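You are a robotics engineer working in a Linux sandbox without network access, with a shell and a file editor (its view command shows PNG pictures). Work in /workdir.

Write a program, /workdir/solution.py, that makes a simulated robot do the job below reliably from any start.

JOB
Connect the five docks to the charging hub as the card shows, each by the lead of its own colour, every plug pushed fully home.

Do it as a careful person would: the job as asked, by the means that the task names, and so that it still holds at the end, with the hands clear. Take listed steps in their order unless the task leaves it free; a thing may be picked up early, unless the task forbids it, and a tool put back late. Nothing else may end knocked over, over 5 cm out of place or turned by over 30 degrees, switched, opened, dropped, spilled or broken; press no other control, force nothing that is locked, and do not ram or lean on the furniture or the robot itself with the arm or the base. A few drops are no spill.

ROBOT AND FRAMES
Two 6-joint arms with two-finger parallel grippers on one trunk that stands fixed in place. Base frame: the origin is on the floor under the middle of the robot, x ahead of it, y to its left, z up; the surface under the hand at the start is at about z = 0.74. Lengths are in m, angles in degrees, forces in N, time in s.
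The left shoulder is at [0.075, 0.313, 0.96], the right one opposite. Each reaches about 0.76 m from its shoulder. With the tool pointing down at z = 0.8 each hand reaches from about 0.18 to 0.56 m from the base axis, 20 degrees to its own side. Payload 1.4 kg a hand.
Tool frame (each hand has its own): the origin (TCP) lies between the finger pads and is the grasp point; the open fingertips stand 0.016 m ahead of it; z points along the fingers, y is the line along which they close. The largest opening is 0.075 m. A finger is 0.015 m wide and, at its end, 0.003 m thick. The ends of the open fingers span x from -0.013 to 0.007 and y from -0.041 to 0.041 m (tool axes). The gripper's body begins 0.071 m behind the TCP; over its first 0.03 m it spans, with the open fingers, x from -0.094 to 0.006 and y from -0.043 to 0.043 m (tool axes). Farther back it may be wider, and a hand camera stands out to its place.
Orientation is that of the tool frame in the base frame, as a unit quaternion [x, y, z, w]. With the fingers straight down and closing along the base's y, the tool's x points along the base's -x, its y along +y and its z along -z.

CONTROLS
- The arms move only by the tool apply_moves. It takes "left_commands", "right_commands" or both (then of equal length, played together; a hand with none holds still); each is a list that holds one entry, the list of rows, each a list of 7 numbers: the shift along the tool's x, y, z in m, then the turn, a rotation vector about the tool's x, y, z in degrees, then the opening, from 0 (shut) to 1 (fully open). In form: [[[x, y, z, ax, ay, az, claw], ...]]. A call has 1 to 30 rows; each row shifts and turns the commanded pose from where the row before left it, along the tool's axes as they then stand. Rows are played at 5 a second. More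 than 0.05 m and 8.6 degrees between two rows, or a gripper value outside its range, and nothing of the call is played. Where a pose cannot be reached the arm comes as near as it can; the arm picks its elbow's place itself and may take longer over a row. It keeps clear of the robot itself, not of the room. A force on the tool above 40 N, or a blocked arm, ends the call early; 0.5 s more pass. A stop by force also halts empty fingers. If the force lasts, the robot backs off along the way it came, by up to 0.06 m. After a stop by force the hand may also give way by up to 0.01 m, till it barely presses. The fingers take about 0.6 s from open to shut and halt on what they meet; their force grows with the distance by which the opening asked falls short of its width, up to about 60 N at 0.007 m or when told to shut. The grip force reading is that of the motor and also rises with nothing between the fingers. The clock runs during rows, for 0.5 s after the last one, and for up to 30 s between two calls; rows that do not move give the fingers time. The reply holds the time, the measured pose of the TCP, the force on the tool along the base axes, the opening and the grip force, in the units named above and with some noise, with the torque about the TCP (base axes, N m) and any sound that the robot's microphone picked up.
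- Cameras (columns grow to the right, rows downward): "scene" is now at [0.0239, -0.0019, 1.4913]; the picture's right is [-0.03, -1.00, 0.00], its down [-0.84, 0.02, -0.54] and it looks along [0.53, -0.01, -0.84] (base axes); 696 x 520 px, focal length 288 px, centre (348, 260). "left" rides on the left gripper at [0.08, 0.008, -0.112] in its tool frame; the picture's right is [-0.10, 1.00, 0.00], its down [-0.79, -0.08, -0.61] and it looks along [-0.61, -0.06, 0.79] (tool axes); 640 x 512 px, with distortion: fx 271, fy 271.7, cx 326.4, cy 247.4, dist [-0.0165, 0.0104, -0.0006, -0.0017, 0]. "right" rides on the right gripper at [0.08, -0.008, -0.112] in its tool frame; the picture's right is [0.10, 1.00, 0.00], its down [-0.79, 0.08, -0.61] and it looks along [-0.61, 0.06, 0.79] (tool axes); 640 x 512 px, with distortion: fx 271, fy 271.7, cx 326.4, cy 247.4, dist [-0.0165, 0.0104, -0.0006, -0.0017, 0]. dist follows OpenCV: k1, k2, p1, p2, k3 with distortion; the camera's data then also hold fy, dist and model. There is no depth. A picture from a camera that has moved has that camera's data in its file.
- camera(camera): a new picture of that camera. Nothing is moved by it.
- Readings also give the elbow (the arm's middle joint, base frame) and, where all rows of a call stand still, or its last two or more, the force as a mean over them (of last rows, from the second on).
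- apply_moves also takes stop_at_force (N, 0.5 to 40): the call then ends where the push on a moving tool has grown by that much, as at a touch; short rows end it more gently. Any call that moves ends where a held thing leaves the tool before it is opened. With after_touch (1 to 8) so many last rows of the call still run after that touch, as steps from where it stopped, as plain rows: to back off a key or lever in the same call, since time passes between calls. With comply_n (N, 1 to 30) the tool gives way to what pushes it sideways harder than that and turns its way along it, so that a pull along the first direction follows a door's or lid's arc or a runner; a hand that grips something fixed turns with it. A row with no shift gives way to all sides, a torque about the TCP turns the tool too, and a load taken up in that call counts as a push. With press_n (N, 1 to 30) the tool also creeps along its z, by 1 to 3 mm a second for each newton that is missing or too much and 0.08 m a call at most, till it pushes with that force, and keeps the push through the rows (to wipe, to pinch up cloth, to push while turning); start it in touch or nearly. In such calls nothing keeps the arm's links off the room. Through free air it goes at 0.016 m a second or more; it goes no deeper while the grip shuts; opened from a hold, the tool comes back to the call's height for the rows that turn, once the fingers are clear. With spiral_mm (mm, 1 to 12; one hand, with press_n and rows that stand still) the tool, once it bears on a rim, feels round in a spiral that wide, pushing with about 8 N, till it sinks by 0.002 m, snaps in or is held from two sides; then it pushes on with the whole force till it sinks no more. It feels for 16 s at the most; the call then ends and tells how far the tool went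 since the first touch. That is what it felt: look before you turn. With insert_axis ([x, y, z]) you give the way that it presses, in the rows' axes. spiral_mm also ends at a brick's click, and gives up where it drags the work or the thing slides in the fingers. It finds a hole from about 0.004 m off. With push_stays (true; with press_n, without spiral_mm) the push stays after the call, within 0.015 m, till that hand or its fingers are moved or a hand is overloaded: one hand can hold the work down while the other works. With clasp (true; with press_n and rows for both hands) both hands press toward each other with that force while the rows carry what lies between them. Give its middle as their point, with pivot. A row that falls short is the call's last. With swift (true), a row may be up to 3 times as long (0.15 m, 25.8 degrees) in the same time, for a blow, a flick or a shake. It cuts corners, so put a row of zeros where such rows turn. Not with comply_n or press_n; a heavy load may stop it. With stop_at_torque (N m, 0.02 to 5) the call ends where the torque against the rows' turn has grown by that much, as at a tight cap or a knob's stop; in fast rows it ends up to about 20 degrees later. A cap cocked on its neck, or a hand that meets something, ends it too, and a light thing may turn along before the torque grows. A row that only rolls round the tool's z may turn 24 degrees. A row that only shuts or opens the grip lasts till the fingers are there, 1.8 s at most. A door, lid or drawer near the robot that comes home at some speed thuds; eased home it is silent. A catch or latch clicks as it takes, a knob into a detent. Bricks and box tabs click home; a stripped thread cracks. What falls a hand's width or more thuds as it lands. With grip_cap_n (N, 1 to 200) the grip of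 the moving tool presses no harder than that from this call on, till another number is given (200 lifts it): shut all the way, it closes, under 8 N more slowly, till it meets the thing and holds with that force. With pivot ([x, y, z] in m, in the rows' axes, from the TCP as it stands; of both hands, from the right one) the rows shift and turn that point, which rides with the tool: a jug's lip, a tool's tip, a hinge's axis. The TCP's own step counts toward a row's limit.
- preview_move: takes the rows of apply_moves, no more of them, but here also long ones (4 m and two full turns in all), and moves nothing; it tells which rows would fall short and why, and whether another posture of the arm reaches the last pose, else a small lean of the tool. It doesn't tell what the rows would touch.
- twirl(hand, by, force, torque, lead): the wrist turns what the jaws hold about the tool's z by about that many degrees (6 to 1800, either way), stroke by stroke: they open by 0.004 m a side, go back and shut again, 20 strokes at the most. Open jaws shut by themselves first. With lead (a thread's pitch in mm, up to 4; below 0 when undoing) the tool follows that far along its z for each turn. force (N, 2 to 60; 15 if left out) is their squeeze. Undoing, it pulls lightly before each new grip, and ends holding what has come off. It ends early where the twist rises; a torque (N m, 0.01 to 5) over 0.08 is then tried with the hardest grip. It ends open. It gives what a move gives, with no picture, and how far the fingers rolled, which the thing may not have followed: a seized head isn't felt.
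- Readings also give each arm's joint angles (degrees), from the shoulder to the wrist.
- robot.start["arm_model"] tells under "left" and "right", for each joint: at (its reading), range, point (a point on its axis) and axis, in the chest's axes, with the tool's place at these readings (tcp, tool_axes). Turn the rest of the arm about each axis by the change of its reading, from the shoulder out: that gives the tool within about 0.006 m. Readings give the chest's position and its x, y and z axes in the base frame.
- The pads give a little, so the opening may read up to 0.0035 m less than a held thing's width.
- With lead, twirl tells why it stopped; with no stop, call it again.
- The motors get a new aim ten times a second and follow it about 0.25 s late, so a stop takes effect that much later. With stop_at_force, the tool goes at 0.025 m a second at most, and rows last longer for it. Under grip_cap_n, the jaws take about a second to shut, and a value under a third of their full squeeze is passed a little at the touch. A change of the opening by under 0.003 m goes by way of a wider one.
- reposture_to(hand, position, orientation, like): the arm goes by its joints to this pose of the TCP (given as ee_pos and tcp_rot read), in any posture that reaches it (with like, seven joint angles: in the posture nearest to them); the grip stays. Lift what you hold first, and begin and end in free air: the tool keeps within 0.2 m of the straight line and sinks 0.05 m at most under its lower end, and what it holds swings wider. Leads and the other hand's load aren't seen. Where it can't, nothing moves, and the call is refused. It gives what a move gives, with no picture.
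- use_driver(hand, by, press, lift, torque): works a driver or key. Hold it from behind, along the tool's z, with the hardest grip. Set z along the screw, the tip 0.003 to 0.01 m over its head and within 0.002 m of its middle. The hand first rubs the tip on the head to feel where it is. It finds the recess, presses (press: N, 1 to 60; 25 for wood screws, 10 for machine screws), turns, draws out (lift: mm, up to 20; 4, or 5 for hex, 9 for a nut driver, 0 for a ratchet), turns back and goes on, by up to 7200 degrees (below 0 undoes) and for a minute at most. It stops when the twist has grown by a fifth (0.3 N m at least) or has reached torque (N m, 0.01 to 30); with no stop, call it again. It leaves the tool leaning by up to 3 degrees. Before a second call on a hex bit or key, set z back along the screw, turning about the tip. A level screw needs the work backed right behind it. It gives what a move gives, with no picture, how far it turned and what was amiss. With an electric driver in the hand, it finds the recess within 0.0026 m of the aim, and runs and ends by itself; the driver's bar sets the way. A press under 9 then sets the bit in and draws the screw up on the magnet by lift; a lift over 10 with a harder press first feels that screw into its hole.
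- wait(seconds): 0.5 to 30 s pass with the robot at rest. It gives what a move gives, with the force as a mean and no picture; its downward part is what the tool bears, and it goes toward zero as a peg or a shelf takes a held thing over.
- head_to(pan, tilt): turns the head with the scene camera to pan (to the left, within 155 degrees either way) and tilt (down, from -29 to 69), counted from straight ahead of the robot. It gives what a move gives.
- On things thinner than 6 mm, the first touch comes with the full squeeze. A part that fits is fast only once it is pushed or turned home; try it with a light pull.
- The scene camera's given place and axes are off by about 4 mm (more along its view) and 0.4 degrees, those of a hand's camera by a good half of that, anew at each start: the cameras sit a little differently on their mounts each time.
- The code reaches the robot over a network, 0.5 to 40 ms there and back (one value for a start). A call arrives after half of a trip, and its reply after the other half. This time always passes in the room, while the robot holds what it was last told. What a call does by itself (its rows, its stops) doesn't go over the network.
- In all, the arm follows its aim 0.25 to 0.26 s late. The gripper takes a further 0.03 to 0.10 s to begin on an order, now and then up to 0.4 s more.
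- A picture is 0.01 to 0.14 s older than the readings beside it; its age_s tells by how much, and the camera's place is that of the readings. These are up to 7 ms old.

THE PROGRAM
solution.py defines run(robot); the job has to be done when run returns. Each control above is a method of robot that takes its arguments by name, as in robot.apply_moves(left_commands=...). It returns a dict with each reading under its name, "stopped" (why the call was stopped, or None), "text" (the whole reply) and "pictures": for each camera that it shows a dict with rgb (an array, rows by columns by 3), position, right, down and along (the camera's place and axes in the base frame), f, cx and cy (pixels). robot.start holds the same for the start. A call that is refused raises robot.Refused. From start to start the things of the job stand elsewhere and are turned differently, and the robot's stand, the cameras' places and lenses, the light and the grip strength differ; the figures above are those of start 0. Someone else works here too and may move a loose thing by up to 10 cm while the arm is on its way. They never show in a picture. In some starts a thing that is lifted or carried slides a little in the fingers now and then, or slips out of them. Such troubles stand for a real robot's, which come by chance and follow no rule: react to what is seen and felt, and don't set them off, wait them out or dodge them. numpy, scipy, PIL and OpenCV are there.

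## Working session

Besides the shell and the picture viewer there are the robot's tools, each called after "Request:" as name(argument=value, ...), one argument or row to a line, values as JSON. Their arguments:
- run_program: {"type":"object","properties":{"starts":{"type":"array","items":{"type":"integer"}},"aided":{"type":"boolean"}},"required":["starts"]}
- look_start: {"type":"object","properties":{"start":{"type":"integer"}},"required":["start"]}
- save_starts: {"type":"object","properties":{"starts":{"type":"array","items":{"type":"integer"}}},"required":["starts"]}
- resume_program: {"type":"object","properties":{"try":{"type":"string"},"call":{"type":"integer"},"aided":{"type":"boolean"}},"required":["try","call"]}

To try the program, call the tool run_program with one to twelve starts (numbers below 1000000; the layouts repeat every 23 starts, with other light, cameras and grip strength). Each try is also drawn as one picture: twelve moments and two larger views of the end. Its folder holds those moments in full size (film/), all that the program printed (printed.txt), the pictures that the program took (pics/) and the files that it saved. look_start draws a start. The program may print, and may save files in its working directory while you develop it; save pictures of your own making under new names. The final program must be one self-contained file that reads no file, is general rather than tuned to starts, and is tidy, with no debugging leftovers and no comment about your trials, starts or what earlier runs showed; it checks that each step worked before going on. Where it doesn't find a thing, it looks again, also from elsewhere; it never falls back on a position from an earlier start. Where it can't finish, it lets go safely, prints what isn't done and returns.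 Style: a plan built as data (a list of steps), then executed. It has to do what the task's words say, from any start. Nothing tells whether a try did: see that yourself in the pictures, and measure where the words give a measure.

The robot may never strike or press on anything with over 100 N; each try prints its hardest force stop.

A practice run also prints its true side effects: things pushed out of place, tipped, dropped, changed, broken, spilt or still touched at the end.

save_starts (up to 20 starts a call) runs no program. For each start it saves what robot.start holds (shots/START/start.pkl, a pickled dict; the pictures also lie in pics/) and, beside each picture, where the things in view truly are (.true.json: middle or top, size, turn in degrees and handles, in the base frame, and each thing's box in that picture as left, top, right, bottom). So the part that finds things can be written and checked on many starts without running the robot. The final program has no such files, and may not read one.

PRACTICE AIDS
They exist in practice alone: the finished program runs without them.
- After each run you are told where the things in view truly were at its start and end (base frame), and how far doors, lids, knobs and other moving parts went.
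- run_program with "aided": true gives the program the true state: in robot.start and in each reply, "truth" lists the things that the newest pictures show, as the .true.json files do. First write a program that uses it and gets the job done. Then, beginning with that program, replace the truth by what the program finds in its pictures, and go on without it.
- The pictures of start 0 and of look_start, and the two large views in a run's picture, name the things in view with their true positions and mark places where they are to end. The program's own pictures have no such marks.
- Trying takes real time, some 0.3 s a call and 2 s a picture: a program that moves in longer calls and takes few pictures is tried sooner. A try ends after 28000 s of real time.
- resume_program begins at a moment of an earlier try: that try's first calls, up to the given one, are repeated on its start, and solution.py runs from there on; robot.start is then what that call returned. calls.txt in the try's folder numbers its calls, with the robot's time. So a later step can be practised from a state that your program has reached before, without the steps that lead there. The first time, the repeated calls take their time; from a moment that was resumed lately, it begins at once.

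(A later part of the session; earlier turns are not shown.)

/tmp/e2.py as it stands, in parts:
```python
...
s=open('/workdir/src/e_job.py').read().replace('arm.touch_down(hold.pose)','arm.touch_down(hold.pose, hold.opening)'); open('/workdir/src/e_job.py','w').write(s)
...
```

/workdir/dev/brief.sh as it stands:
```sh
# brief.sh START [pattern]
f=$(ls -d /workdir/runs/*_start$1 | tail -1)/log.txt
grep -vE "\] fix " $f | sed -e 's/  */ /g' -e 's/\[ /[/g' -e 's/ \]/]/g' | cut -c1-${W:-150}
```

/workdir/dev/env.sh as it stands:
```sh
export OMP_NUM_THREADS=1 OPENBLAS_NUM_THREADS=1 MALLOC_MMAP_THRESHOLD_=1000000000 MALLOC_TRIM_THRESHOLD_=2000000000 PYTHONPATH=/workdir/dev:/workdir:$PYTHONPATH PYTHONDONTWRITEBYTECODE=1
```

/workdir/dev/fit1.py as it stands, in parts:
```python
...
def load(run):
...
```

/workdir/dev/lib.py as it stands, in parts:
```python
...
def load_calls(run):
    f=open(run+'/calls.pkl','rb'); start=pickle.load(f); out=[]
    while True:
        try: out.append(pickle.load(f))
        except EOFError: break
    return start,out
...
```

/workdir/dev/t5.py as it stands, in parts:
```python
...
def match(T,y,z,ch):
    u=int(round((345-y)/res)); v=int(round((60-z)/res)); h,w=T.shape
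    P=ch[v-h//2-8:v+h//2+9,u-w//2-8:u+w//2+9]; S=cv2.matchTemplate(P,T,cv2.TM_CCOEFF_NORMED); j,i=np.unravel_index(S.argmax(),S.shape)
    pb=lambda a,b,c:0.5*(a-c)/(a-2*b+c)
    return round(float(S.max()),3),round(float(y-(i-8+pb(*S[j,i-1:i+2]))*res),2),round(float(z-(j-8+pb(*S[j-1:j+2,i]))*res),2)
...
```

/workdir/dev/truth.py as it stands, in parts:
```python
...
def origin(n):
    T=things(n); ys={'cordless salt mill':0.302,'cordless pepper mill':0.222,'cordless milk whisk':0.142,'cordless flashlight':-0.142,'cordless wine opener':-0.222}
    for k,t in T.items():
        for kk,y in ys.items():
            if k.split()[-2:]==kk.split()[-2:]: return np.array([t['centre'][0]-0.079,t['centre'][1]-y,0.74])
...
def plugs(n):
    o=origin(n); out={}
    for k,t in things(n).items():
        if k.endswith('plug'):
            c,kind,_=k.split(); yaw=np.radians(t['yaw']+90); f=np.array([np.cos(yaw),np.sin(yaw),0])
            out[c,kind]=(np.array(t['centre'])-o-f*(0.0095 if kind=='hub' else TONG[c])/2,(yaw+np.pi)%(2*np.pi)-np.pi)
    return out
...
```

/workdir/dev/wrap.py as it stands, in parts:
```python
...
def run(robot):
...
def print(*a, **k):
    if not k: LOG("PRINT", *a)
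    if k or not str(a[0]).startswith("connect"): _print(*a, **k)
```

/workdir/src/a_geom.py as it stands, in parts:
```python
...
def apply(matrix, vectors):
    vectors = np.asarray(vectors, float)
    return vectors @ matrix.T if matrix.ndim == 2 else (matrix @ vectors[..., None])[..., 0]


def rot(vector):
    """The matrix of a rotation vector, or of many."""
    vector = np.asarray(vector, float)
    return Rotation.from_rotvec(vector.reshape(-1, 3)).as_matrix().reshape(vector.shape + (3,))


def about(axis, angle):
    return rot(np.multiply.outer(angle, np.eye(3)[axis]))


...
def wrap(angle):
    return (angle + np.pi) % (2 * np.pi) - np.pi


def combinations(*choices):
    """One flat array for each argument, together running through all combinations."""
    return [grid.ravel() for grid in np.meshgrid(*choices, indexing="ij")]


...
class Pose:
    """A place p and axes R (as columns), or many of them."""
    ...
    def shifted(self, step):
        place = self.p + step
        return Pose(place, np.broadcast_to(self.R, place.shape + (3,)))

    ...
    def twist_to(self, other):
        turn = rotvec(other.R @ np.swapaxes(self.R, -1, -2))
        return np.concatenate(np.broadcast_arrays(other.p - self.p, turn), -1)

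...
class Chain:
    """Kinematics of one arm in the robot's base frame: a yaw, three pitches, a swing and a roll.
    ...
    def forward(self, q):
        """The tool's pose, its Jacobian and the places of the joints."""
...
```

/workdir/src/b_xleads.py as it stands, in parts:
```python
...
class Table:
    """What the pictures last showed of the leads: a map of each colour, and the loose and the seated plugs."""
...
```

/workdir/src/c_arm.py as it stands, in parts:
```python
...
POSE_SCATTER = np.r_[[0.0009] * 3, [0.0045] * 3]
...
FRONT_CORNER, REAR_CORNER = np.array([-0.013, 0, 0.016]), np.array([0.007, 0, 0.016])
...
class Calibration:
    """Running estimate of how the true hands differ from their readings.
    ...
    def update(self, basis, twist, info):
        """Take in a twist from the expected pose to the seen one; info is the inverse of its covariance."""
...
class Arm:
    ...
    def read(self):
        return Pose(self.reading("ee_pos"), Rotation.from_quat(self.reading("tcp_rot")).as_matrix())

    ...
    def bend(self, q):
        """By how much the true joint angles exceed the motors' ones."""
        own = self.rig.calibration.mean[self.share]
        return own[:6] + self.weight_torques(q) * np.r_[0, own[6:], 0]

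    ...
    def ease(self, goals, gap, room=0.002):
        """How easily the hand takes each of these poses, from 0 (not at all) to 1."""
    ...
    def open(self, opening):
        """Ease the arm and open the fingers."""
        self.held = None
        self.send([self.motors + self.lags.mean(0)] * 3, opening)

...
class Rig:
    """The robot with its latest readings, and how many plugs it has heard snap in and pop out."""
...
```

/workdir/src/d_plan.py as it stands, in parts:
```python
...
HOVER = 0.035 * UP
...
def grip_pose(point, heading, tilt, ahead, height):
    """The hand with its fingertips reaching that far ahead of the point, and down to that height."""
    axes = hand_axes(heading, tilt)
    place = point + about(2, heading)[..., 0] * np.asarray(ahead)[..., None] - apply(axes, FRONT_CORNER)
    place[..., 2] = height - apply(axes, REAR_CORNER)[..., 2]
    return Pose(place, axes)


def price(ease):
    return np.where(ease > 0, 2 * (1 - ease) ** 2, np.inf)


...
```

View /workdir/dev/v.png

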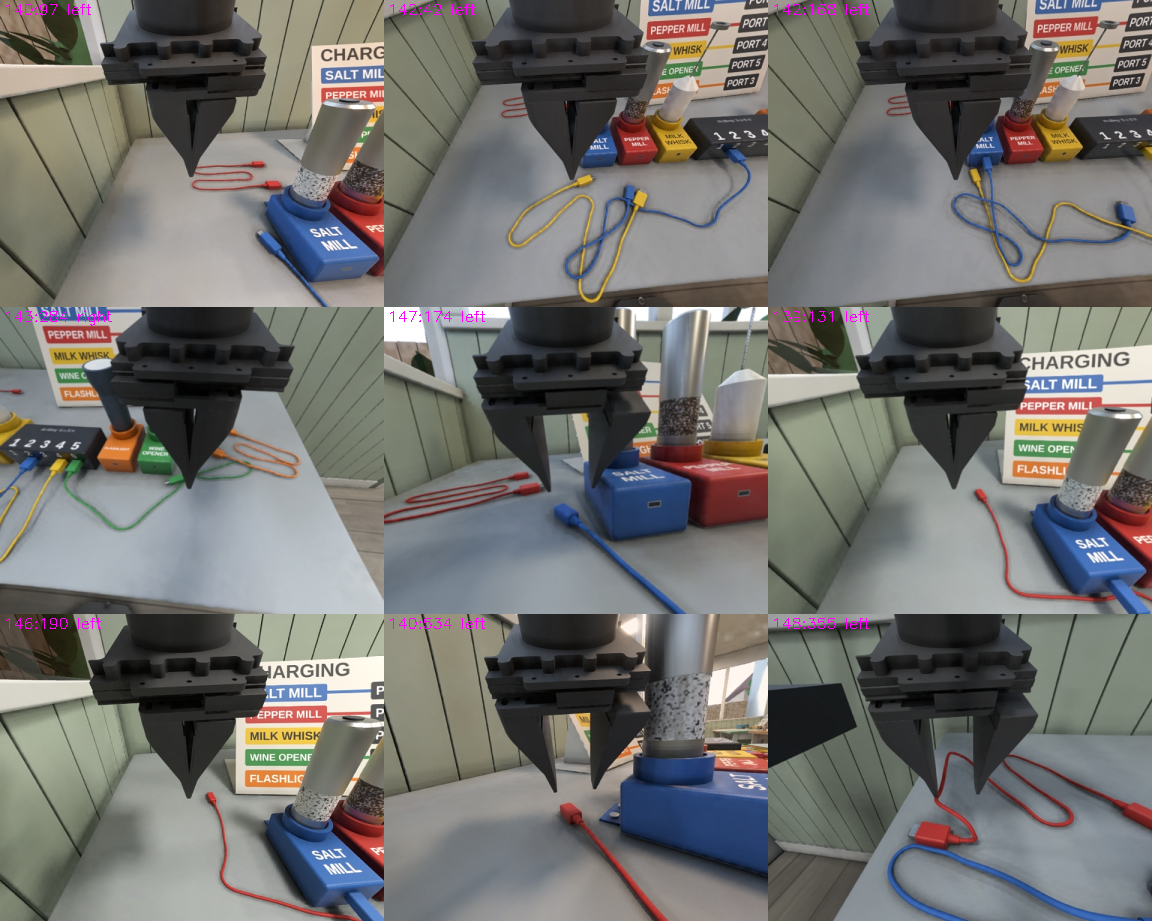

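```bash
cd /workdir; . dev/env.sh; W=170 sh dev/brief.sh 148 | awk -F'[][ ]' '($2>=100 && $2<=235)' | grep -vE " close| down " | sed -e 's/ oh[0-9].*//' | cut -c1-140; python dev/show.py 0.6 3 - 148:111 113 131 137 144 146 151 165 222
```

```text
[101 205] hover drag rh90(161,432,z2,a-97) rd80(232,423,z3,a-97) [-3.341 0.0018 -6.4081]
[101 205] HOLD red hub drag left cost 4.7 [0.1665 0.5254 0.0176] tilt 42 heading 62 [-0.0823 0.5233 0.0216]
[109 220] pinched gap 2.10 grip 2.1 [0.9955 0.7156 -1.3582]
[111 226] dragged gap 2.40 grip 2.3
[115 232] seen 0
[117 235] seen 1 rd87(224,418,z6,a-15)
[119 242] seen 2 rd87(224,418,z6,a-15)
[122 249] seen 5 rd87(224,418,z6,a-15) od95(120,-309,z6,a113)
[124 256] seen 3 rd87(224,418,z6,a-15)
[126 261] seen 4 rd87(224,418,z6,a-15)
[129 272] hover drag rd94(108,400,z4,a-41) rhS64(-19,360,z9,a170) [-0.3115 -0.7125 -1.247]
[131 281] hover shift rd94(108,400,z4,a-41) [1.3876 0.398 -0.8802]
[133 285] seen 0 rd66(-126,377,z6,a110) rh94(108,400,z4,a-41)
[135 290] hover insert rh94(106,398,z5,a-17) rd66(-126,377,z6,a110) [0.4275 -8.4181 0.9783]
[137 294] hover insert rh94(105,399,z5,a-20) rd61(80,422,z6,a32) [-2.2273 2.4396 -3.7821]
[137 294] HOLD red hub insert left cost 0.9 [0.093 0.4029 0.0185] tilt 25 heading -20 None
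[140 302] took gap 0.2 [7.6872 2.1333 6.9693] height 8.0 plug z 4.6
[140 302] PRINT connect red hub: the fingers missed it
[144 307] seen 1 rd77(110,393,z6,a-21) rh56(86,472,z6,a118)
[144 307] PRINT connect red hub: the left arm finds no clear way to [0.09 0.46 0.05]
[144 307] PRINT connect red hub: the left arm finds no clear way to [0.09 0.46 0.05]
[144 307] PRINT connect red hub: the left arm finds no clear way to [0.09 0.46 0.05]
[146 315] hover insert rd77(108,393,z5,a-23) [-0.5771 -4.365 -2.9327]
[146 315] HOLD red dock insert left cost 1.9 [0.0961 0.3986 0.0184] tilt 30 heading -23 None
[150 324] took gap 13.3 [6.85 -1.609 -1.2678] height -0.2 plug z 5.1
[152 326] held 0 fit 0.66 [0.2 -0.1 0.2] [-0.2 -1.7 -0.] front 13.0 rear z -5.9 | free 0.65 [0. -0.1 0.3]
[152 326] PRINT connect red dock: it sits badly in the fingers
[157 333] seen 1 rd93(126,378,z5,a-52)
[159 340] hover insert rd63(139,371,z4,a-86) rh59(131,406,z8,a2) [-1.2616 2.69 -1.6007]
[161 345] hover insert rh56(152,400,z7,a-2) [-2.3325 0.1279 0.9884]
[163 350] seen 1 rd91(157,360,z5,a-75)
[165 356] hover insert rd80(162,348,z4,a-129) rh56(173,396,z6,a14) [0.5646 -0.6854 1.0864]
[165 356] HOLD red dock drag left cost 5.4 [0.1358 0.3822 0.0176] tilt 42 heading -56 [-0.1168 0.4715 0.0216]
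[169 364] !! apply_moves stopped in row 2 (left hand): the held thing left the tool; the comman []
[169 364] pinched gap 2.70 grip 3.3 [4.7732 0.1841 -3.788]
[170 365] !! apply_moves stopped in row 2 (left hand): the held thing left the tool; the comman []
[170 365] PRINT connect red dock: the left arm stopped short: stopped in row 2 (left hand): the held thing left the tool; the commanded pose
[175 373] seen 0 rh56(-128,370,z6,a107)
[177 377] seen 1 rd93(151,335,z5,a-61) rh56(-128,370,z6,a107)
[179 384] hover drag rh85(112,461,z6,a24) rd93(151,335,z5,a-61) [-4.5565 -0.9817 -0.4632]
[181 388] hover drag rh90(88,452,z6,a38) rd93(151,335,z5,a-61) [-1.9254 -0.9314 -1.7966]
[183 392] hover drag rhS70(111,481,z9,a53) rd93(151,335,z5,a-61) [-3.82 1.0695 0.8601]
[185 396] hover drag rd93(152,337,z3,a-75) rh61(101,444,z5,a74) [-0.1273 0.8061 -2.2679]
[187 404] hover insert rh85(145,388,z6,a43) rd78(155,320,z4,a-95) [-4.7129 -0.5667 -4.4938]
[189 412] hover drag rh56(106,418,z7,a75) rd78(155,320,z4,a-95) [-0.1446 -1.8555 -0.3806]
[189 412] PRINT connect red dock: no grip on it was found
[191 418] hover drag rd90(154,321,z3,a-93) rh75(144,446,z6,a88) [-2.3762 1.2624 -1.5893]
[193 421] hover drag rd91(154,321,z3,a-93) rh81(144,417,z4,a77) [0.5675 -0.4611 -1.6624]
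[195 427] hover drag rd91(153,327,z5,a-92) [1.0927 5.6238 -3.3357]
[197 432] hover drag rh52(151,469,z6,a105) rd91(153,327,z5,a-92) [-1.4364 -0.6566 -2.6743]
[197 432] HOLD red dock drag left cost 6.0 [0.1743 0.4447 0.0184] tilt 30 heading 19 [-0.0753 0.5596 0.0224]
[201 439] !! apply_moves stopped in row 2 (left hand): the held thing left the tool; the comman []
[201 439] pinched gap 3.10 grip 4.5 [3.9693 4.6296 -0.8947]
[202 440] !! apply_moves stopped in row 3 (left hand): the held thing left the tool; the comman []
[202 440] PRINT connect red dock: the left arm stopped short: stopped in row 3 (left hand): the held thing left the tool; the commanded pose
[207 447] seen 1 rd91(164,337,z5,a-108)
[209 454] hover drag rd91(164,338,z3,a-103) rh80(177,443,z6,a100) [-0.3875 -1.6617 -1.4738]
[211 459] hover drag rd91(165,337,z3,a-100) rh80(175,445,z6,a60) [-1.9094 -2.8297 -2.8793]
[211 459] HOLD red dock drag left cost 5.5 [0.1628 0.4094 0.0176] tilt 42 heading -46 [-0.0835 0.5067 0.0216]
[215 469] pinched gap 2.80 grip 10.3 [8.656 0.8291 -3.8772]
[217 474] dragged gap 2.80 grip 9.9
[221 481] seen 0 rd54(-121,335,z6,a-61)
[223 487] hover insert rh83(-130,369,z7,a49) rd73(136,330,z5,a-30) [1.0955 2.9367 0.2049]
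[225 493] hover drag rh58(-9,413,z5,a109) rd83(-130,369,z7,a49) [-5.0488 -2.4417 -3.1793]
[227 500] hover insert rh94(-169,358,z6,a135) rd58(-9,413,z5,a109) [-2.7291 -0.3778 -0.6431]
[229 505] hover insert rh81(-36,377,z7,a179) rd94(-169,358,z6,a135) [-1.2081 -1.5943 -0.0661]
[231 513] hover shift rh92(-187,400,z8,a57) rd61(136,334,z6,a159) [0.3623 -1.6306 0.2273]
[233 519] hover drag rh62(24,429,z8,a94) rd92(-187,400,z8,a57) [-5.7455 -0.221 -1.642]
[233 519] PRINT connect red dock: no grip on it was found
```

View /workdir/dev/v.png

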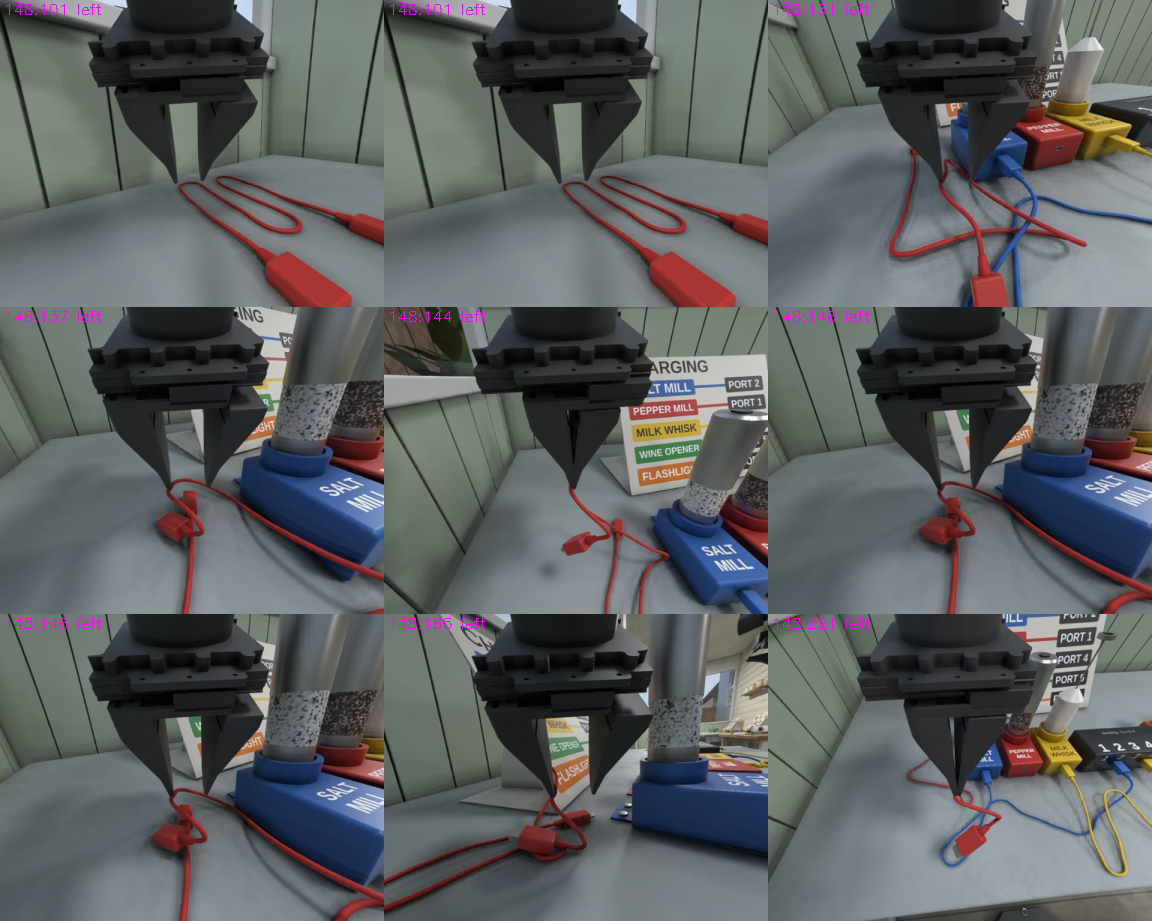

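```bash
cd /workdir; . dev/env.sh; python dev/truth.py | cut -c1-200; cat > dev/g1.py <<'E'
from lib import *
import truth
G={}; exec(''.join(open(f).read() for f in sorted(glob.glob('/workdir/src/*.py'))),G); G['LOG']=lambda *a:None; globals().update({k:v for k,v in G.items() if not k.startswith('__')})
def mk(n):
    class R: start=pickle.load(open(f'/workdir/shots/{n%23}/start.pkl','rb'))
    rig=Rig(R); o=truth.origin(n)
    class C(Card):
        def __init__(s): s.place=np.array([0.28,0.03,0])
    rig.calibration=Calibration(Pose(o)); rig.table=Table(C()); return rig
def best(rig,p,yaw,skews,leans,aheads,tilts=(0,15,30,42)):
    arm=rig.arms['left' if p[1]>0 else 'right']
    sk,fl,le,ah,ti=combinations(np.radians(skews),(0,np.pi),np.radians(leans),aheads,np.radians(tilts))
    h=wrap(yaw+sk+fl); k=np.abs(h)<2; sk,le,ah,ti,h=sk[k],le[k],ah[k],ti[k],h[k]
    pt=p+np.outer(ah,[np.cos(yaw),np.sin(yaw),0])
    P=grip_pose(pt,h,ti,0.02*np.cos(ti)-0.006,0.001)
    foot=P(REAR_CORNER); Rl=about(2,h)@about(0,le)@about(2,-h)
    P=Pose(foot+apply(Rl,P.p-foot),Rl@P.R)
    op=np.where(ah<-0.01,0.008,0.0176)+0.019*np.abs(np.sin(sk))+0.013
    e=np.minimum(arm.ease(P,op),arm.ease(P.shifted(HOVER),op))
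    c=price(e)+2*np.abs(np.sin(sk))+2*np.abs(le)+0.3*(ah<-0.01); i=c.argmin()
    return '   --                 ' if np.isinf(c[i]) else 'e%.2f s%3.0f l%3.0f t%2.0f %s'%(e[i],*np.degrees([sk[i],le[i],ti[i]]),'slv' if ah[i]<-0.01 else '   ')
if __name__=='__main__':
  for n in range(23):
    rig=mk(n); P=truth.plugs(n)
    for c in('red','orange'):
        if (c,'hub') in P: p,y=P[c,'hub']
        elif (c,'dock') in P: p,y=P[c,'dock']; p=p-[0.084,0,0]
        else: continue
        a=best(rig,p,y,np.arange(-30,31,15),[0],[0])
        if a.strip()!='--' and float(a[1:5])>0.4: continue
        print(n,c[0],(p[:2]*1000).round(),'%4.0f'%np.degrees(y),'|',a,'|',best(rig,p,y,np.arange(-55,56,11),[0],[0,-0.02]),'|',best(rig,p,y,np.arange(-55,56,11),[-20,-10,0,10,20],[0,-0.02]))
E
python dev/g1.py
```

```text
 0 o0.48,-0.02 |y -14, 29 a -92 r27  -6, 29 r35|b   5, 39 a -86 r46  14, 40 r55|r  21, 33 a -78 r61  29, 34 r69|g -13,-31 a 115 r27  -6,-27 r35|o   6,-32 a 101 r46  14,-30 r54
 1 o0.48,-0.07 |y -16, 30 a -92 r26  -8, 30 r34|b -12, 30 a -95 r30  -3, 30 r38|r  14, 40 a -76 r54  22, 42 r63|g  -8,-35 a  93 r34   0,-35 r42|o  15,-27 a  55 r55  22,-32 r63
 2 o0.53,-0.12 |y -15, 40 a -84 r31  -6, 41 r39|b  -2, 37 a -92 r44   6, 37 r52|r  17, 28 a -94 r65     -     |g -14,-30 a 110 r33  -6,-27 r40|o   5,-38 a 113 r54  13,-35 r61
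 3 o0.48,-0.07 |y -17, 39 a -88 r23  -9, 39 r32|b  -3, 41 a-105 r38   5, 39 r46|r     -       19, 35 r60|g -15,-31 a  67 r27  -7,-34 r35|o   7,-32 a  61 r48  14,-36 r56
 4 o0.48,-0.07 |y -11, 33 a -81 r30  -3, 34 r38|b -15, 27 a -68 r28  -7, 30 r34|r  21, 37 a -81 r62  30, 38 r70|g -12,-32 a 100 r30  -4,-31 r38|o   7,-34 a  84 r48  15,-34 r57
 5 o0.48,-0.07 |y -16, 24 a-102 r28  -8, 22 r36|b  -3, 44 a-104 r38   5, 42 r46|r     -          -     |g  -9,-32 a 121 r32  -2,-28 r39|o   7,-35 a  80 r49  15,-38 r57
 6 o0.48,-0.07 |y -15, 35 a -79 r25  -7, 36 r33|b  -4, 42 a -87 r37   4, 42 r45|r  11, 42 a -78 r52  20, 44 r60|g -13,-23 a  62 r28  -5,-27 r35|o  -3,-32 a  70 r38   5,-35 r46
 7 o0.48,-0.07 |y -17, 29 a -75 r25  -9, 31 r33|b  -4, 42 a -59 r37   4, 46 r45|r   8, 39 a -98 r49  16, 38 r57|g -14,-25 a 114 r27  -6,-22 r35|o  -2,-33 a  95 r40   7,-32 r48
 8 o0.48,-0.07 |y -10, 38 a -90 r31  -1, 39 r39|b -15, 28 a -78 r28  -7, 30 r35|r  17, 40 a -82 r57     -     |g -13,-26 a  72 r28  -5,-29 r36|o  19,-19 a  74 r60  27,-21 r68
 9 o0.48,-0.12 |y -16, 36 a-102 r25  -8, 34 r34|b  -3, 39 a -92 r38   5, 38 r46|r  13, 41 a -72 r54  21, 44 r62|g -15,-21 a  52 r26  -8,-26 r33|o   9,-33 a  84 r51  17,-33 r59
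10 o0.48,-0.07 |y -12, 37 a -80 r28  -4, 38 r36|b -12, 28 a -84 r30  -3, 29 r38|r  16, 43 a -98 r57  25, 42 r65|g  -9,-37 a 124 r34  -2,-33 r40|o   4,-34 a 113 r46  12,-31 r53
11 o0.48,-0.12 |y -15, 31 a -92 r28  -7, 31 r36|b -11, 35 a -88 r31  -3, 36 r39|r  11, 39 a -89 r52  20, 39 r60|g -14,-22 a 126 r27  -7,-17 r34|o   3,-36 a  93 r47  12,-36 r55
12 o0.48,-0.12 |y -14, 30 a -76 r30  -5, 32 r37|b  -3, 40 a -96 r38   6, 39 r47|r   2, 40 a -96 r43  10, 39 r51|g -11,-28 a  70 r31  -3,-31 r39|o   7,-31 a  86 r49  16,-32 r57
13 o0.48,-0.07 |y -15, 41 a-107 r26  -7, 38 r34|b -11, 27 a -79 r31  -3, 29 r39|r  13, 37 a-112 r53     -     |g -14,-26 a  79 r27  -6,-28 r35|o   3,-31 a  86 r44  11,-31 r52
14 o0.48,-0.07 |y -14, 33 a -65 r27  -7, 36 r34|b -16, 27 a -84 r27  -8, 28 r35|r  16, 37 a -92 r57  25, 36 r65|g -16,-27 a  81 r25  -7,-28 r33|o     -          -     
15 o0.48,-0.02 |y -17, 30 a-101 r24  -8, 29 r33|b  -4, 41 a -94 r37   4, 41 r46|r  16, 38 a-100 r56  24, 37 r64|g -12,-22 a  55 r29  -5,-27 r35|o  12,-33 a 101 r53     -     
16 o0.48,-0.07 |y -15, 26 a-105 r28  -7, 24 r36|b  -4, 43 a -95 r36   4, 42 r45|r  12, 41 a -81 r52  20, 42 r61|g -15,-25 a  65 r26  -7,-29 r34|o   5,-31 a  87 r46  13,-31 r54
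17 o0.48,-0.12 |y -17, 40 a-101 r24  -8, 38 r33|b -16, 29 a -96 r29  -7, 29 r36|r  11, 38 a-120 r52     -     |g  -7,-36 a  87 r37   1,-36 r45|o   3,-30 a  77 r45  11,-32 r53
18 o0.48,-0.17 |y -11, 27 a-121 r37  -4, 22 r45|b  -3, 40 a -98 r38   5, 39 r46|r  13, 40 a -89 r55  22, 40 r63|g  -8,-28 a  79 r35   0,-30 r44|o   7,-36 a 105 r52  15,-34 r59
19 o0.48,-0.07 |y  -9, 41 a-107 r31  -1, 39 r39|b  -4, 45 a-104 r37   4, 43 r45|r  14, 42 a-113 r55  22, 39 r62|g -11,-27 a  57 r29  -4,-32 r37|o   6,-34 a  75 r48  15,-36 r56
20 o0.48,+0.03 |y -15, 31 a -93 r26  -6, 31 r34|b  -5, 42 a -87 r38   4, 42 r46|r   9, 42 a -94 r51  17, 42 r59|g -16,-28 a  62 r26  -8,-31 r32|o  16,-21 a 108 r59  25,-18 r67
21 o0.48,-0.07 |y  -9, 39 a-118 r32  -1, 35 r39|b  -3, 44 a -94 r38   5, 43 r46|r  11, 45 a-103 r52  19, 43 r60|g -14,-26 a 112 r27  -6,-23 r35|o   9,-31 a  98 r50  17,-30 r58
22 o0.48,+0.03 |y -16, 27 a-103 r24  -8, 25 r32|b  -5, 41 a -99 r38   3, 40 r46|r  21, 28 a -83 r61     -     |g -14,-21 a 104 r30  -6,-19 r38|o  -2,-31 a  84 r39   6,-32 r47
0 r [205. 326.]  -78 |    --                  | e0.45 s 33 l  0 t42 slv | e0.43 s  0 l 20 t42 slv
1 o [ 149. -270.]   55 | e0.28 s  0 l  0 t30     | e0.44 s  0 l  0 t42 slv | e0.44 s  0 l  0 t42 slv
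2 r [174. 284.]  -94 |    --                  |    --                  |    --                 
3 r [111. 352.] -107 |    --                  | e0.62 s 33 l  0 t42 slv | e0.38 s 11 l 10 t42    
4 r [214. 366.]  -81 |    --                  | e0.62 s 44 l  0 t42     | e0.62 s 11 l 20 t30    
8 o [ 192. -187.]   74 |    --                  |    --                  |    --                 
10 r [163. 432.]  -98 |    --                  | e0.62 s 44 l  0 t42     | e0.68 s  0 l 20 t15    
13 r [130. 370.] -112 |    --                  | e0.62 s 44 l  0 t42     | e0.58 s 22 l 10 t42    
15 r [156. 382.] -100 |    --                  | e0.62 s 44 l  0 t42     | e0.74 s 11 l 20 t30 slv
17 r [109. 375.] -120 |    --                  | e0.62 s 44 l  0 t42     | e0.90 s 22 l 10 t30 slv
19 r [141. 420.] -113 |    --                  | e1.00 s-55 l  0 t30     | e0.73 s  0 l-20 t 0 slv
20 o [ 164. -208.]  108 |    --                  | e0.23 s-44 l  0 t42 slv | e0.23 s-44 l  0 t42 slv
22 r [206. 279.]  -83 |    --                  |    --                  |    --                 
```

```bash
cd /workdir; . dev/env.sh; W=170 sh dev/brief.sh 140 | awk -F'[][ ]' '($2>=377 && $2<=412)' | grep -vE " close| down " | cut -c1-140;  W=170 sh dev/brief.sh 142 | awk -F'[][ ]' '($2>=42 && $2<=56)' | grep -vE " close| down " | cut -c1-140; python dev/show.py 0.6 3 - 140:379 389 398 408 410 421 142:44 53 55
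```

```text
[379 741] hover drag bdS78(-50,326,z7,a23) [3.8757 -0.6124 -2.0668]
[379 741] HOLD blue dock drag left cost 4.1 [-0.1088 0.3167 0.0184] tilt 30 heading -44 [-0.1428 0.3146 0.0224]
[382 748] pinched gap 3.10 grip 7.1 [2.3431 -0.5911 -1.0771]
[384 751] dragged gap 2.80 grip 6.2
[388 758] seen 0 rd91(178,329,z6,a-27)
[390 761] seen 2 bdS74(-51,250,z7,a15) rd91(178,329,z6,a-27)
[392 768] hover drag [3.1994 -1.4714 2.0476]
[394 775] seen 2 bdS70(-51,250,z7,a16) rd91(178,329,z6,a-27)
[396 783] hover drag bdS70(-51,249,z6,a15) [2.3365 -2.3312 1.8743]
[398 790] hover shift bdS73(-52,250,z7,a16) [1.837 -3.4096 -0.8759]
[398 790] HOLD blue dock shift left cost 4.2 [-0.0628 0.2468 0.0184] tilt 20 heading 16 [-0.0851 0.3986 0.0211]
[403 800] took gap 12.4 [5.9147 -3.8824 0.8471] height 1.8 plug z 6.9
[405 805] heard: pop
[410 812] hover insert bd76(-44,378,z5,a45) [0.5005 -1.215 -3.19]
[410 812] HOLD blue dock insert left cost 1.2 [-0.0536 0.3682 0.0184] tilt 30 heading 45 None
[42 87] seen 0 bd83(-65,256,z6,a-22) rh81(198,385,z5,a-80) rd80(277,398,z6,a-79) yd90(-32,335,z6,a-72) yh79(-78,242,z6,a-39) oh94(68,-335,z5
[44 95] hover drag bd83(-64,255,z5,a-23) [0.069 -3.1139 0.5913]
[44 95] HOLD blue dock drag left cost 4.0 [-0.0784 0.2971 0.0184] tilt 30 heading -52 [-0.1424 0.3201 0.0224]
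[47 101] pinched gap 3.30 grip 8.2 [0.7553 -0.3551 -2.5457]
[49 105] dragged gap 3.20 grip 8.2
[52 112] heard: pop
[53 112] seen 0 bd78(-34,145,z6,a-6) rh81(198,385,z5,a-80) rd80(277,398,z6,a-79) yh88(-74,241,z6,a-36) yd90(-32,335,z6,a-72) oh94(68,-335,z5
[55 119] hover insert bd90(-35,145,z7,a-4) [-5.1054 -4.6465 -1.8687]
[55 119] HOLD blue dock insert left cost 0.4 [-0.0477 0.1455 0.0184] tilt 30 heading -4 None
```

View /workdir/dev/v.png

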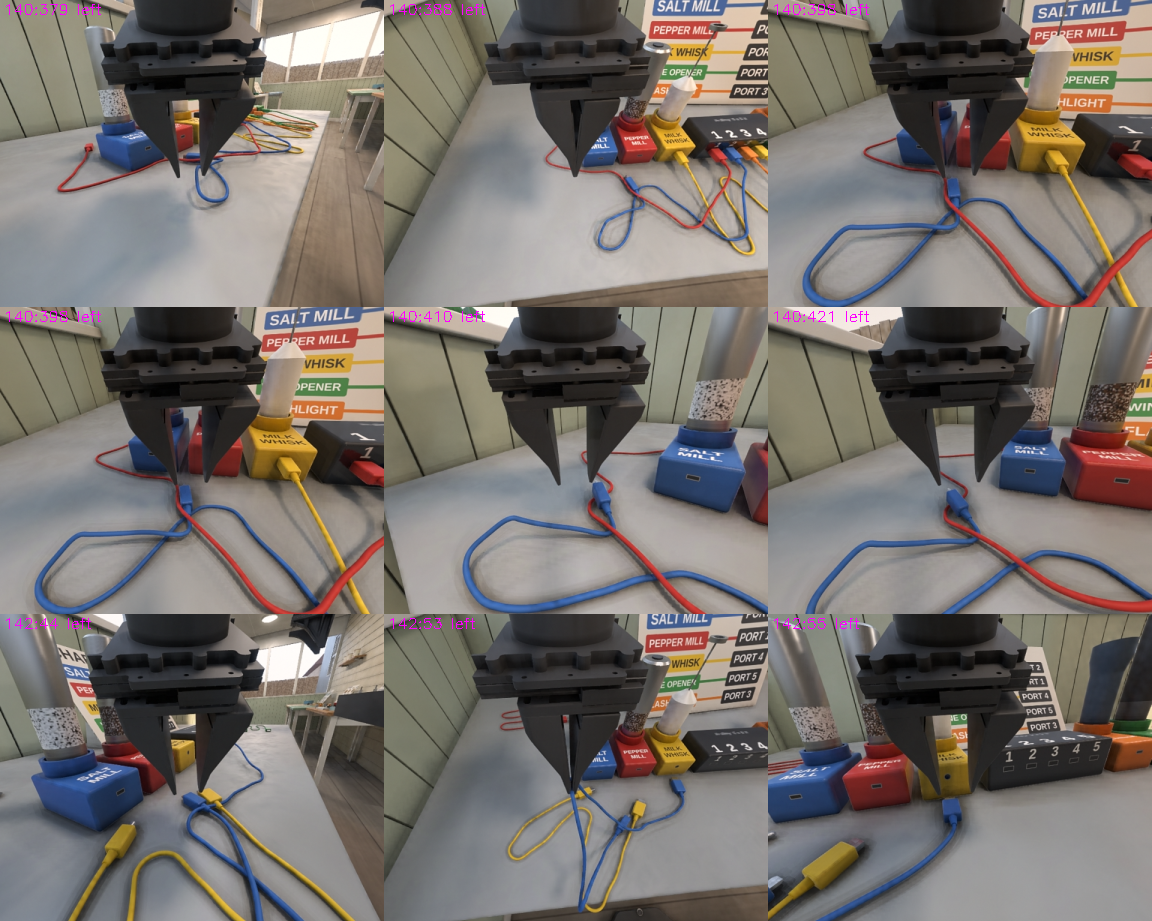

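```bash
cd /workdir; . dev/env.sh; cat > dev/g2.py <<'E'
from g1 import *
import re
def gather(run):
    start,calls=load_calls(run); s=int(run.split('start')[1])
    class R: pass
    R.start=start; rig=Rig(R); rig.calibration=Calibration(Pose(truth.origin(s)))
    V=[]; f=open(run+'/views.pkl','rb')
    try:
        while 1: V.append(pickle.load(f))
    except EOFError: pass
    V={v['call']:v for v in V}
    L=[re.match(r'\[(\d+) (\d+)\]\s+(.*)',l) for l in open(run+'/log.txt')]; L=[(int(m[1]),m[3]) for m in L if m]
    downs={c for c,x in L if x.startswith('down')}; fixn={c:int(x.split()[2]) for c,x in L if x.startswith('fix')}
    D={'left':[],'right':[]}
    for i,(n,kw,r) in enumerate(calls):
        if 'left_ee_pos' in r: rig.state=r
        for side,arm in rig.arms.items():
            if side+'_commands' in kw:
                for row in kw[side+'_commands'][0]: arm.aim=arm.aim*Pose(row[:3],rot(np.radians(row[3:6])))
                if r['stopped']: arm.aim=arm.read()
                F=r[side+'_contact_force'][2]
                if i+1 in downs and i+2 not in downs and F>2.5 and not r['stopped']:
                    m=arm.motors; D[side].append(('t',i+1,m,arm.q-m-arm.bend(m),F))
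            if n=='reposture_to' and kw['hand']==side: arm.aim=Pose(kw['position'],Rotation.from_quat(kw['orientation']).as_matrix())
        v=V.get(i+1)
        if v and v['fixed'] and fixn.get(i+1,0)>100:
            arm=rig.arms[v['side']]; m=arm.motors; D[v['side']].append(('v',i+1,m,arm.q-m-arm.bend(m),v['tool']))
    return dict(s=s,start={k:v for k,v in start.items() if k!='pictures'},D=D)
if __name__=='__main__':
    pickle.dump([gather(r) for r in sorted(glob.glob('/workdir/runs/013_*'))],open('/workdir/dev/g2.pkl','wb'))
E
time python dev/g2.py; cat > dev/g3.py <<'E'
from g1 import *
from scipy.optimize import least_squares
A=pickle.load(open('/workdir/dev/g2.pkl','rb'))
for a in A:
    rig=mk(a['s']); st=a['start']; cal=rig.calibration; m0=cal.mean.copy(); sd=np.sqrt(np.diag(cal.cov)); sd[10:14]*=3; sd[20:24]*=3
    for side,arm in rig.arms.items(): arm.chain=Chain(st["arm_model"][side], Pose(st["chest position"], np.array(st["chest axes"]).T))
    def parts(x):
        cal.mean=m0+x*sd; out=[]
        for side,arm in rig.arms.items():
            D=a['D'][side]
            if not D: continue
            M=np.array([d[2] for d in D]); T=cal.base*arm.chain.forward(M+arm.bend(M)+np.array([d[3] for d in D]))[0]
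            v=np.array([d[0]=='v' for d in D])
            W=Pose(np.array([d[4][0] for d in D if d[0]=='v']),np.array([d[4][1] for d in D if d[0]=='v']))
            out.append((T[v].twist_to(W),T[~v](REAR_CORNER),np.array([d[4] for d in D if d[0]=='t'])))
        return out
    def res(x,w): return np.concatenate([x]+[np.r_[(tw/POSE_SCATTER/1.5).ravel(),w*(c[:,2]+0.0005)/0.001] for tw,c,F in parts(x)])
    for w in (0,1):
        x=least_squares(res,np.zeros(24),args=(w,),loss='soft_l1').x; P=parts(x); c=P[0][1]; o=np.argsort(c[:,0])
        print(a['s'],w,'sag L',np.degrees(cal.mean[10:14]).round(2),'R',np.degrees(cal.mean[20:24]).round(2),'rms',(P[0][0][:,:3].std(0)*1000).round(1),' '.join('%.0f:%.0f'%(p[0]*100,p[2]*1000) for p in c[o][::max(1,len(c)//7)]))
E
time python dev/g3.py
```

```text
138 0 sag L [ 0.15  0.1   0.93 -3.17] R [ 0.12  0.14 -0.16 -0.02] rms [0.5 0.6 0.7] -14:0 -11:0 -10:-1 -7:-1 5:-4 10:-5 19:-9
138 1 sag L [ 0.09  0.16  0.79 -3.72] R [ 0.03  0.24 -0.72  0.01] rms [0.5 0.5 0.8] -14:-0 -11:0 -10:-2 -7:-1 5:-3 10:-4 20:-7
139 0 sag L [0.08 0.1  0.44 0.16] R [0.06 0.02 0.77 0.23] rms [0.4 0.5 0.3] -16:0 -6:5 -4:-1 -3:-1 -1:-1 3:-2 14:-4
139 1 sag L [ 0.06  0.12  0.44 -0.05] R [-0.05  0.11  0.56  0.15] rms [0.4 0.5 0.5] -16:-0 -6:5 -4:-1 -3:-1 -1:-1 3:-2 14:-3
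140 0 sag L [ 0.12  0.02  0.44 -1.7 ] R [0.07 0.04 0.26 0.2 ] rms [0.5 0.3 0.7] -15:1 -10:-0 -8:-0 -7:0 -6:0 -6:-1 -5:0 -3:-1 4:-2 8:-2
140 1 sag L [ 0.1   0.    0.47 -1.77] R [0.06 0.03 0.22 0.18] rms [0.5 0.4 0.8] -15:0 -10:-1 -8:-0 -7:-0 -7:-0 -6:-1 -5:-0 -3:-1 4:-2 8:-2
141 0 sag L [ 0.11 -0.02  0.68 -0.76] R [0.03 0.04 0.51 0.15] rms [0.5 0.5 0.5] -17:0 -9:0 -3:-1 2:-2 4:2 17:-4
141 1 sag L [ 0.1  -0.02  0.66 -0.8 ] R [0.   0.08 0.56 0.1 ] rms [0.5 0.5 0.5] -17:-0 -9:-0 -3:-1 2:-2 4:2 17:-4
142 0 sag L [ 0.17 -0.    0.63 -0.93] R [ 0.02  0.09  0.65 -0.18] rms [0.5 0.6 0.7] -15:-1 -11:-0 -10:-0 -10:0 -10:0 -9:-2 -8:1 -5:-1 18:-10 23:-12
142 1 sag L [ 0.13  0.01  0.58 -0.98] R [ 0.02  0.11  0.6  -0.15] rms [0.5 0.7 0.7] -15:-1 -11:-1 -10:-1 -10:0 -10:0 -9:-2 -8:1 -5:-1 18:-8 23:-10
143 0 sag L [ 0.13  0.06  0.7  -1.44] R [0.11 0.09 0.54 0.21] rms [0.3 0.7 0.8] -15:0 -3:-2 3:-2 20:-8 22:-5 23:-8 23:-9 24:-9
143 1 sag L [ 0.01  0.04  0.36 -2.2 ] R [0.02 0.22 0.69 0.31] rms [0.7 0.9 1.7] -16:-1 -3:-1 3:-1 21:-2 22:2 23:-2 24:-2 24:-1
144 0 sag L [ 0.08 -0.02  0.29 -0.84] R [ 0.12  0.13  0.45 -0.05] rms [0.5 0.4 0.3] -16:-0 -7:-0 -4:-0 3:-1 11:-1 16:-2
144 1 sag L [ 0.07 -0.02  0.27 -0.85] R [0.1  0.09 0.37 0.01] rms [0.5 0.5 0.3] -16:-0 -7:-0 -4:-0 3:-1 11:-1 16:-1
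145 0 sag L [ 0.15  0.03  0.69 -0.59] R [0.04 0.02 0.12 0.26] rms [0.5 0.7 0.6] -17:1 -9:0 -4:-1 2:-2 9:-3 13:-5
145 1 sag L [ 0.13  0.08  0.68 -0.63] R [0.04 0.06 0.02 0.25] rms [0.6 0.6 0.7] -17:1 -9:0 -4:-1 2:-2 9:-3 13:-5
146 0 sag L [ 0.1   0.1   0.75 -0.45] R [0.11 0.1  0.21 0.23] rms [0.5 0.8 0.5] -15:-0 -14:-0 -6:-2 -5:-1 -3:-2 10:-5 16:-6
146 1 sag L [ 0.07  0.17  0.71 -1.01] R [0.02 0.15 0.04 0.15] rms [0.5 0.7 0.6] -15:-0 -14:-0 -6:-1 -5:-1 -3:-1 10:-4 16:-5
147 0 sag L [ 0.12 -0.01  0.43 -0.41] R [ 0.05  0.15 -0.12  0.31] rms [0.6 0.6 0.5] -16:-2 -9:-0 -8:-1 -7:-2 -4:-2 -3:-4 13:-7 16:-7
147 1 sag L [ 0.13  0.06  0.29 -0.41] R [ 0.01  0.17 -0.4   0.26] rms [0.6 0.5 0.5] -16:-1 -9:0 -8:-0 -7:-1 -4:-1 -3:-3 13:-7 16:-7
148 0 sag L [ 0.21 -0.09  0.53 -1.79] R [ 0.09 -0.02  0.31 -0.26] rms [0.6 0.4 0.6] -18:1 -12:1 -12:1 -6:-0 -4:-0 -3:-0 9:6 10:-5 14:-6 15:-7 17:-7 18:-8
148 1 sag L [ 0.1  -0.08  0.59 -2.  ] R [ 0.    0.11  0.29 -0.18] rms [0.6 0.6 1.3] -18:-0 -12:-0 -12:-0 -6:-0 -4:-0 -3:-0 9:9 11:-3 14:-3 15:-3 17:-2 18:-4
149 0 sag L [ 0.13 -0.12  0.71 -1.47] R [0.1  0.09 0.55 0.24] rms [0.4 0.5 0.6] -16:-0 -11:-1 -8:-1 -4:-1 11:-6 17:-6
149 1 sag L [ 0.13 -0.08  0.68 -1.41] R [0.06 0.12 0.48 0.15] rms [0.5 0.5 0.6] -16:-0 -11:-1 -8:-1 -4:-1 11:-5 17:-6
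real	0m7.046s
user	0m2.765s
sys	0m0.835s

real	0m26.393s
user	0m23.251s
sys	0m2.069s
```

```bash
cd /workdir; . dev/env.sh; sed -i 's/D=a\[.D.\]\[side\]$/D=[d for d in a["D"][side] if d[0]=="t" or (d[4][0][0]<-0.01 and -0.25<d[4][0][1]<0.33)]/' dev/g3.py; sed -i 's/w\*(c\[:,2\]+0.0005)/w*(c[:,2]+0.0005+0.004*np.maximum(c[:,0]+0.1,0))/' dev/g3.py; python dev/g3.py; grep -h "fix left" runs/013_start143/log.txt | awk '{print $1,$5,$6,$7,$8,$9,$10}' | sed -n '20,40p'
```

```text
138 0 sag L [ 0.1   0.09  0.41 -0.17] R [0.07 0.22 0.   0.26] rms [0.2 0.8 0.6] -14:-1 -11:-1 -10:-2 -7:-2 5:-5 10:-5 19:-8
138 1 sag L [ 0.04  0.27 -0.25 -0.75] R [ 0.04  0.29 -0.42  0.24] rms [0.4 0.7 0.7] -14:-1 -11:-1 -10:-1 -7:-1 5:-3 10:-3 20:-6
139 0 sag L [0.07 0.17 0.29 0.37] R [0.06 0.02 0.78 0.22] rms [0.3 0.5 0.3] -16:-0 -6:5 -4:-1 -3:-0 -1:-1 3:-2 14:-4
139 1 sag L [0.05 0.19 0.21 0.09] R [-0.02  0.1   0.61  0.14] rms [0.3 0.5 0.4] -16:-0 -6:5 -4:-1 -3:-1 -1:-1 3:-2 14:-3
140 0 sag L [ 0.09  0.08  0.43 -0.37] R [0.08 0.05 0.25 0.15] rms [0.4 0.5 0.8] -15:0 -10:-1 -8:-1 -7:-0 -7:-0 -6:-1 -5:-0 -3:-1 4:-2 8:-2
140 1 sag L [ 0.07  0.12  0.37 -0.5 ] R [0.07 0.02 0.23 0.15] rms [0.4 0.4 0.8] -15:-0 -10:-1 -8:-1 -7:-0 -7:-0 -6:-1 -5:-0 -3:-1 4:-2 8:-2
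141 0 sag L [0.07 0.06 0.54 0.17] R [0.03 0.04 0.51 0.16] rms [0.3 0.4 0.3] -17:-1 -9:-0 -3:-1 2:-3 4:2 17:-4
141 1 sag L [ 0.06  0.07  0.32 -0.03] R [0.02 0.06 0.59 0.12] rms [0.3 0.4 0.4] -17:-1 -9:-1 -3:-1 2:-2 4:2 17:-4
142 0 sag L [ 0.14  0.06  0.48 -0.78] R [ 0.02  0.09  0.64 -0.19] rms [0.5 0.6 0.7] -15:-1 -11:-0 -10:-0 -10:1 -10:0 -9:-2 -8:1 -5:-1 18:-9 23:-11
142 1 sag L [ 0.1   0.09  0.39 -0.82] R [ 0.03  0.1   0.58 -0.17] rms [0.5 0.7 0.8] -15:-1 -11:-1 -10:-1 -10:1 -10:0 -9:-2 -8:1 -5:-1 18:-8 23:-10
143 0 sag L [0.1  0.09 0.4  0.01] R [0.1  0.08 0.53 0.2 ] rms [0.3 0.8 0.7] -15:-1 -3:-2 3:-2 20:-7 22:-4 23:-7 23:-8 24:-8
143 1 sag L [ 0.02  0.14 -0.35 -0.5 ] R [0.04 0.18 0.66 0.23] rms [0.7 0.9 1.2] -16:-1 -3:-1 3:-1 21:-2 22:1 23:-2 24:-3 24:-3
144 0 sag L [0.06 0.03 0.38 0.03] R [ 0.12  0.13  0.48 -0.07] rms [0.3 0.5 0.2] -16:-0 -7:-0 -4:-0 3:-1 11:-1 16:-1
144 1 sag L [ 0.06 -0.    0.34  0.09] R [ 0.12  0.08  0.42 -0.  ] rms [0.3 0.5 0.2] -16:-0 -7:-0 -4:-1 3:-1 11:-1 16:-1
145 0 sag L [ 0.11  0.17 -0.09 -0.34] R [0.04 0.01 0.1  0.24] rms [0.4 0.6 0.4] -17:0 -9:0 -4:-1 2:-2 8:-3 13:-5
145 1 sag L [ 0.09  0.26 -0.28 -0.34] R [0.04 0.04 0.02 0.21] rms [0.5 0.6 0.5] -17:0 -9:0 -4:-1 2:-2 8:-3 13:-4
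146 0 sag L [0.07 0.05 0.45 0.18] R [0.09 0.12 0.28 0.27] rms [0.3 0.8 0.4] -15:-1 -14:-1 -6:-3 -5:-2 -3:-2 10:-5 16:-6
146 1 sag L [ 0.05  0.19  0.41 -0.33] R [0.05 0.13 0.18 0.23] rms [0.4 0.7 0.5] -15:-0 -14:-0 -6:-2 -5:-1 -2:-1 10:-4 16:-5
147 0 sag L [0.07 0.16 0.46 0.66] R [ 0.05  0.13 -0.1   0.31] rms [0.5 0.5 0.4] -16:-3 -9:-0 -7:-2 -7:-3 -4:-2 -3:-5 13:-7 16:-7
147 1 sag L [0.06 0.45 0.36 0.3 ] R [ 0.03  0.16 -0.24  0.27] rms [0.5 0.5 0.4] -15:-1 -9:0 -7:-0 -6:-1 -4:-1 -3:-3 13:-7 16:-7
148 0 sag L [ 0.15  0.04  0.72 -1.67] R [ 0.09 -0.03  0.39  0.04] rms [0.3 0.5 0.6] -18:0 -12:0 -12:0 -6:-1 -4:-1 -3:-0 9:6 10:-5 14:-6 15:-7 17:-5 18:-7
148 1 sag L [ 0.04  0.14  0.71 -1.79] R [ 0.01  0.1   0.33 -0.01] rms [0.4 0.6 1.3] -18:-0 -12:-0 -11:-1 -6:-1 -4:-1 -3:-0 9:8 10:-3 14:-3 15:-3 17:-1 18:-4
149 0 sag L [ 0.11 -0.03  0.47 -1.24] R [0.1  0.09 0.55 0.22] rms [0.5 0.5 0.5] -16:-1 -11:-1 -8:-1 -4:-1 11:-6 17:-6
149 1 sag L [ 0.1   0.04  0.37 -1.18] R [0.07 0.11 0.48 0.14] rms [0.5 0.5 0.5] -16:-0 -11:-1 -8:-1 -4:-1 11:-5 17:-6
[86 82 [ 0.3 0.1 -0.3] [-0.09
[88 98 [ 0.5 -0.1 0.3] [-0.16
[96 0 [0. 0. 0.] [0. 0.
[98 0 [0. 0. 0.] [0. 0.
[100 0 [0. 0. 0.] [0. 0.
[110 60 [ 1.1 -0.4 1.4] [-0.39
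[112 0 [0. 0. 0.] [0. 0.
[114 0 [0. 0. 0.] [0. 0.
[122 0 [0. 0. 0.] [0. 0.
[124 0 [0. 0. 0.] [0. 0.
[137 106 [0.9 0.4 1.1] [-0.41 -0.37
[139 61 [ 0.2 -0.9 0.9] [-0.41
[141 0 [0. 0. 0.] [0. 0.
[143 0 [0. 0. 0.] [0. 0.
[145 0 [0. 0. 0.] [0. 0.
[159 0 [0. 0. 0.] [0. 0.
[161 0 [0. 0. 0.] [0. 0.
[163 0 [0. 0. 0.] [0. 0.
[173 0 [0. 0. 0.] [0. 0.
[175 0 [0. 0. 0.] [0. 0.
[182 0 [0. 0. 0.] [0. 0.
```

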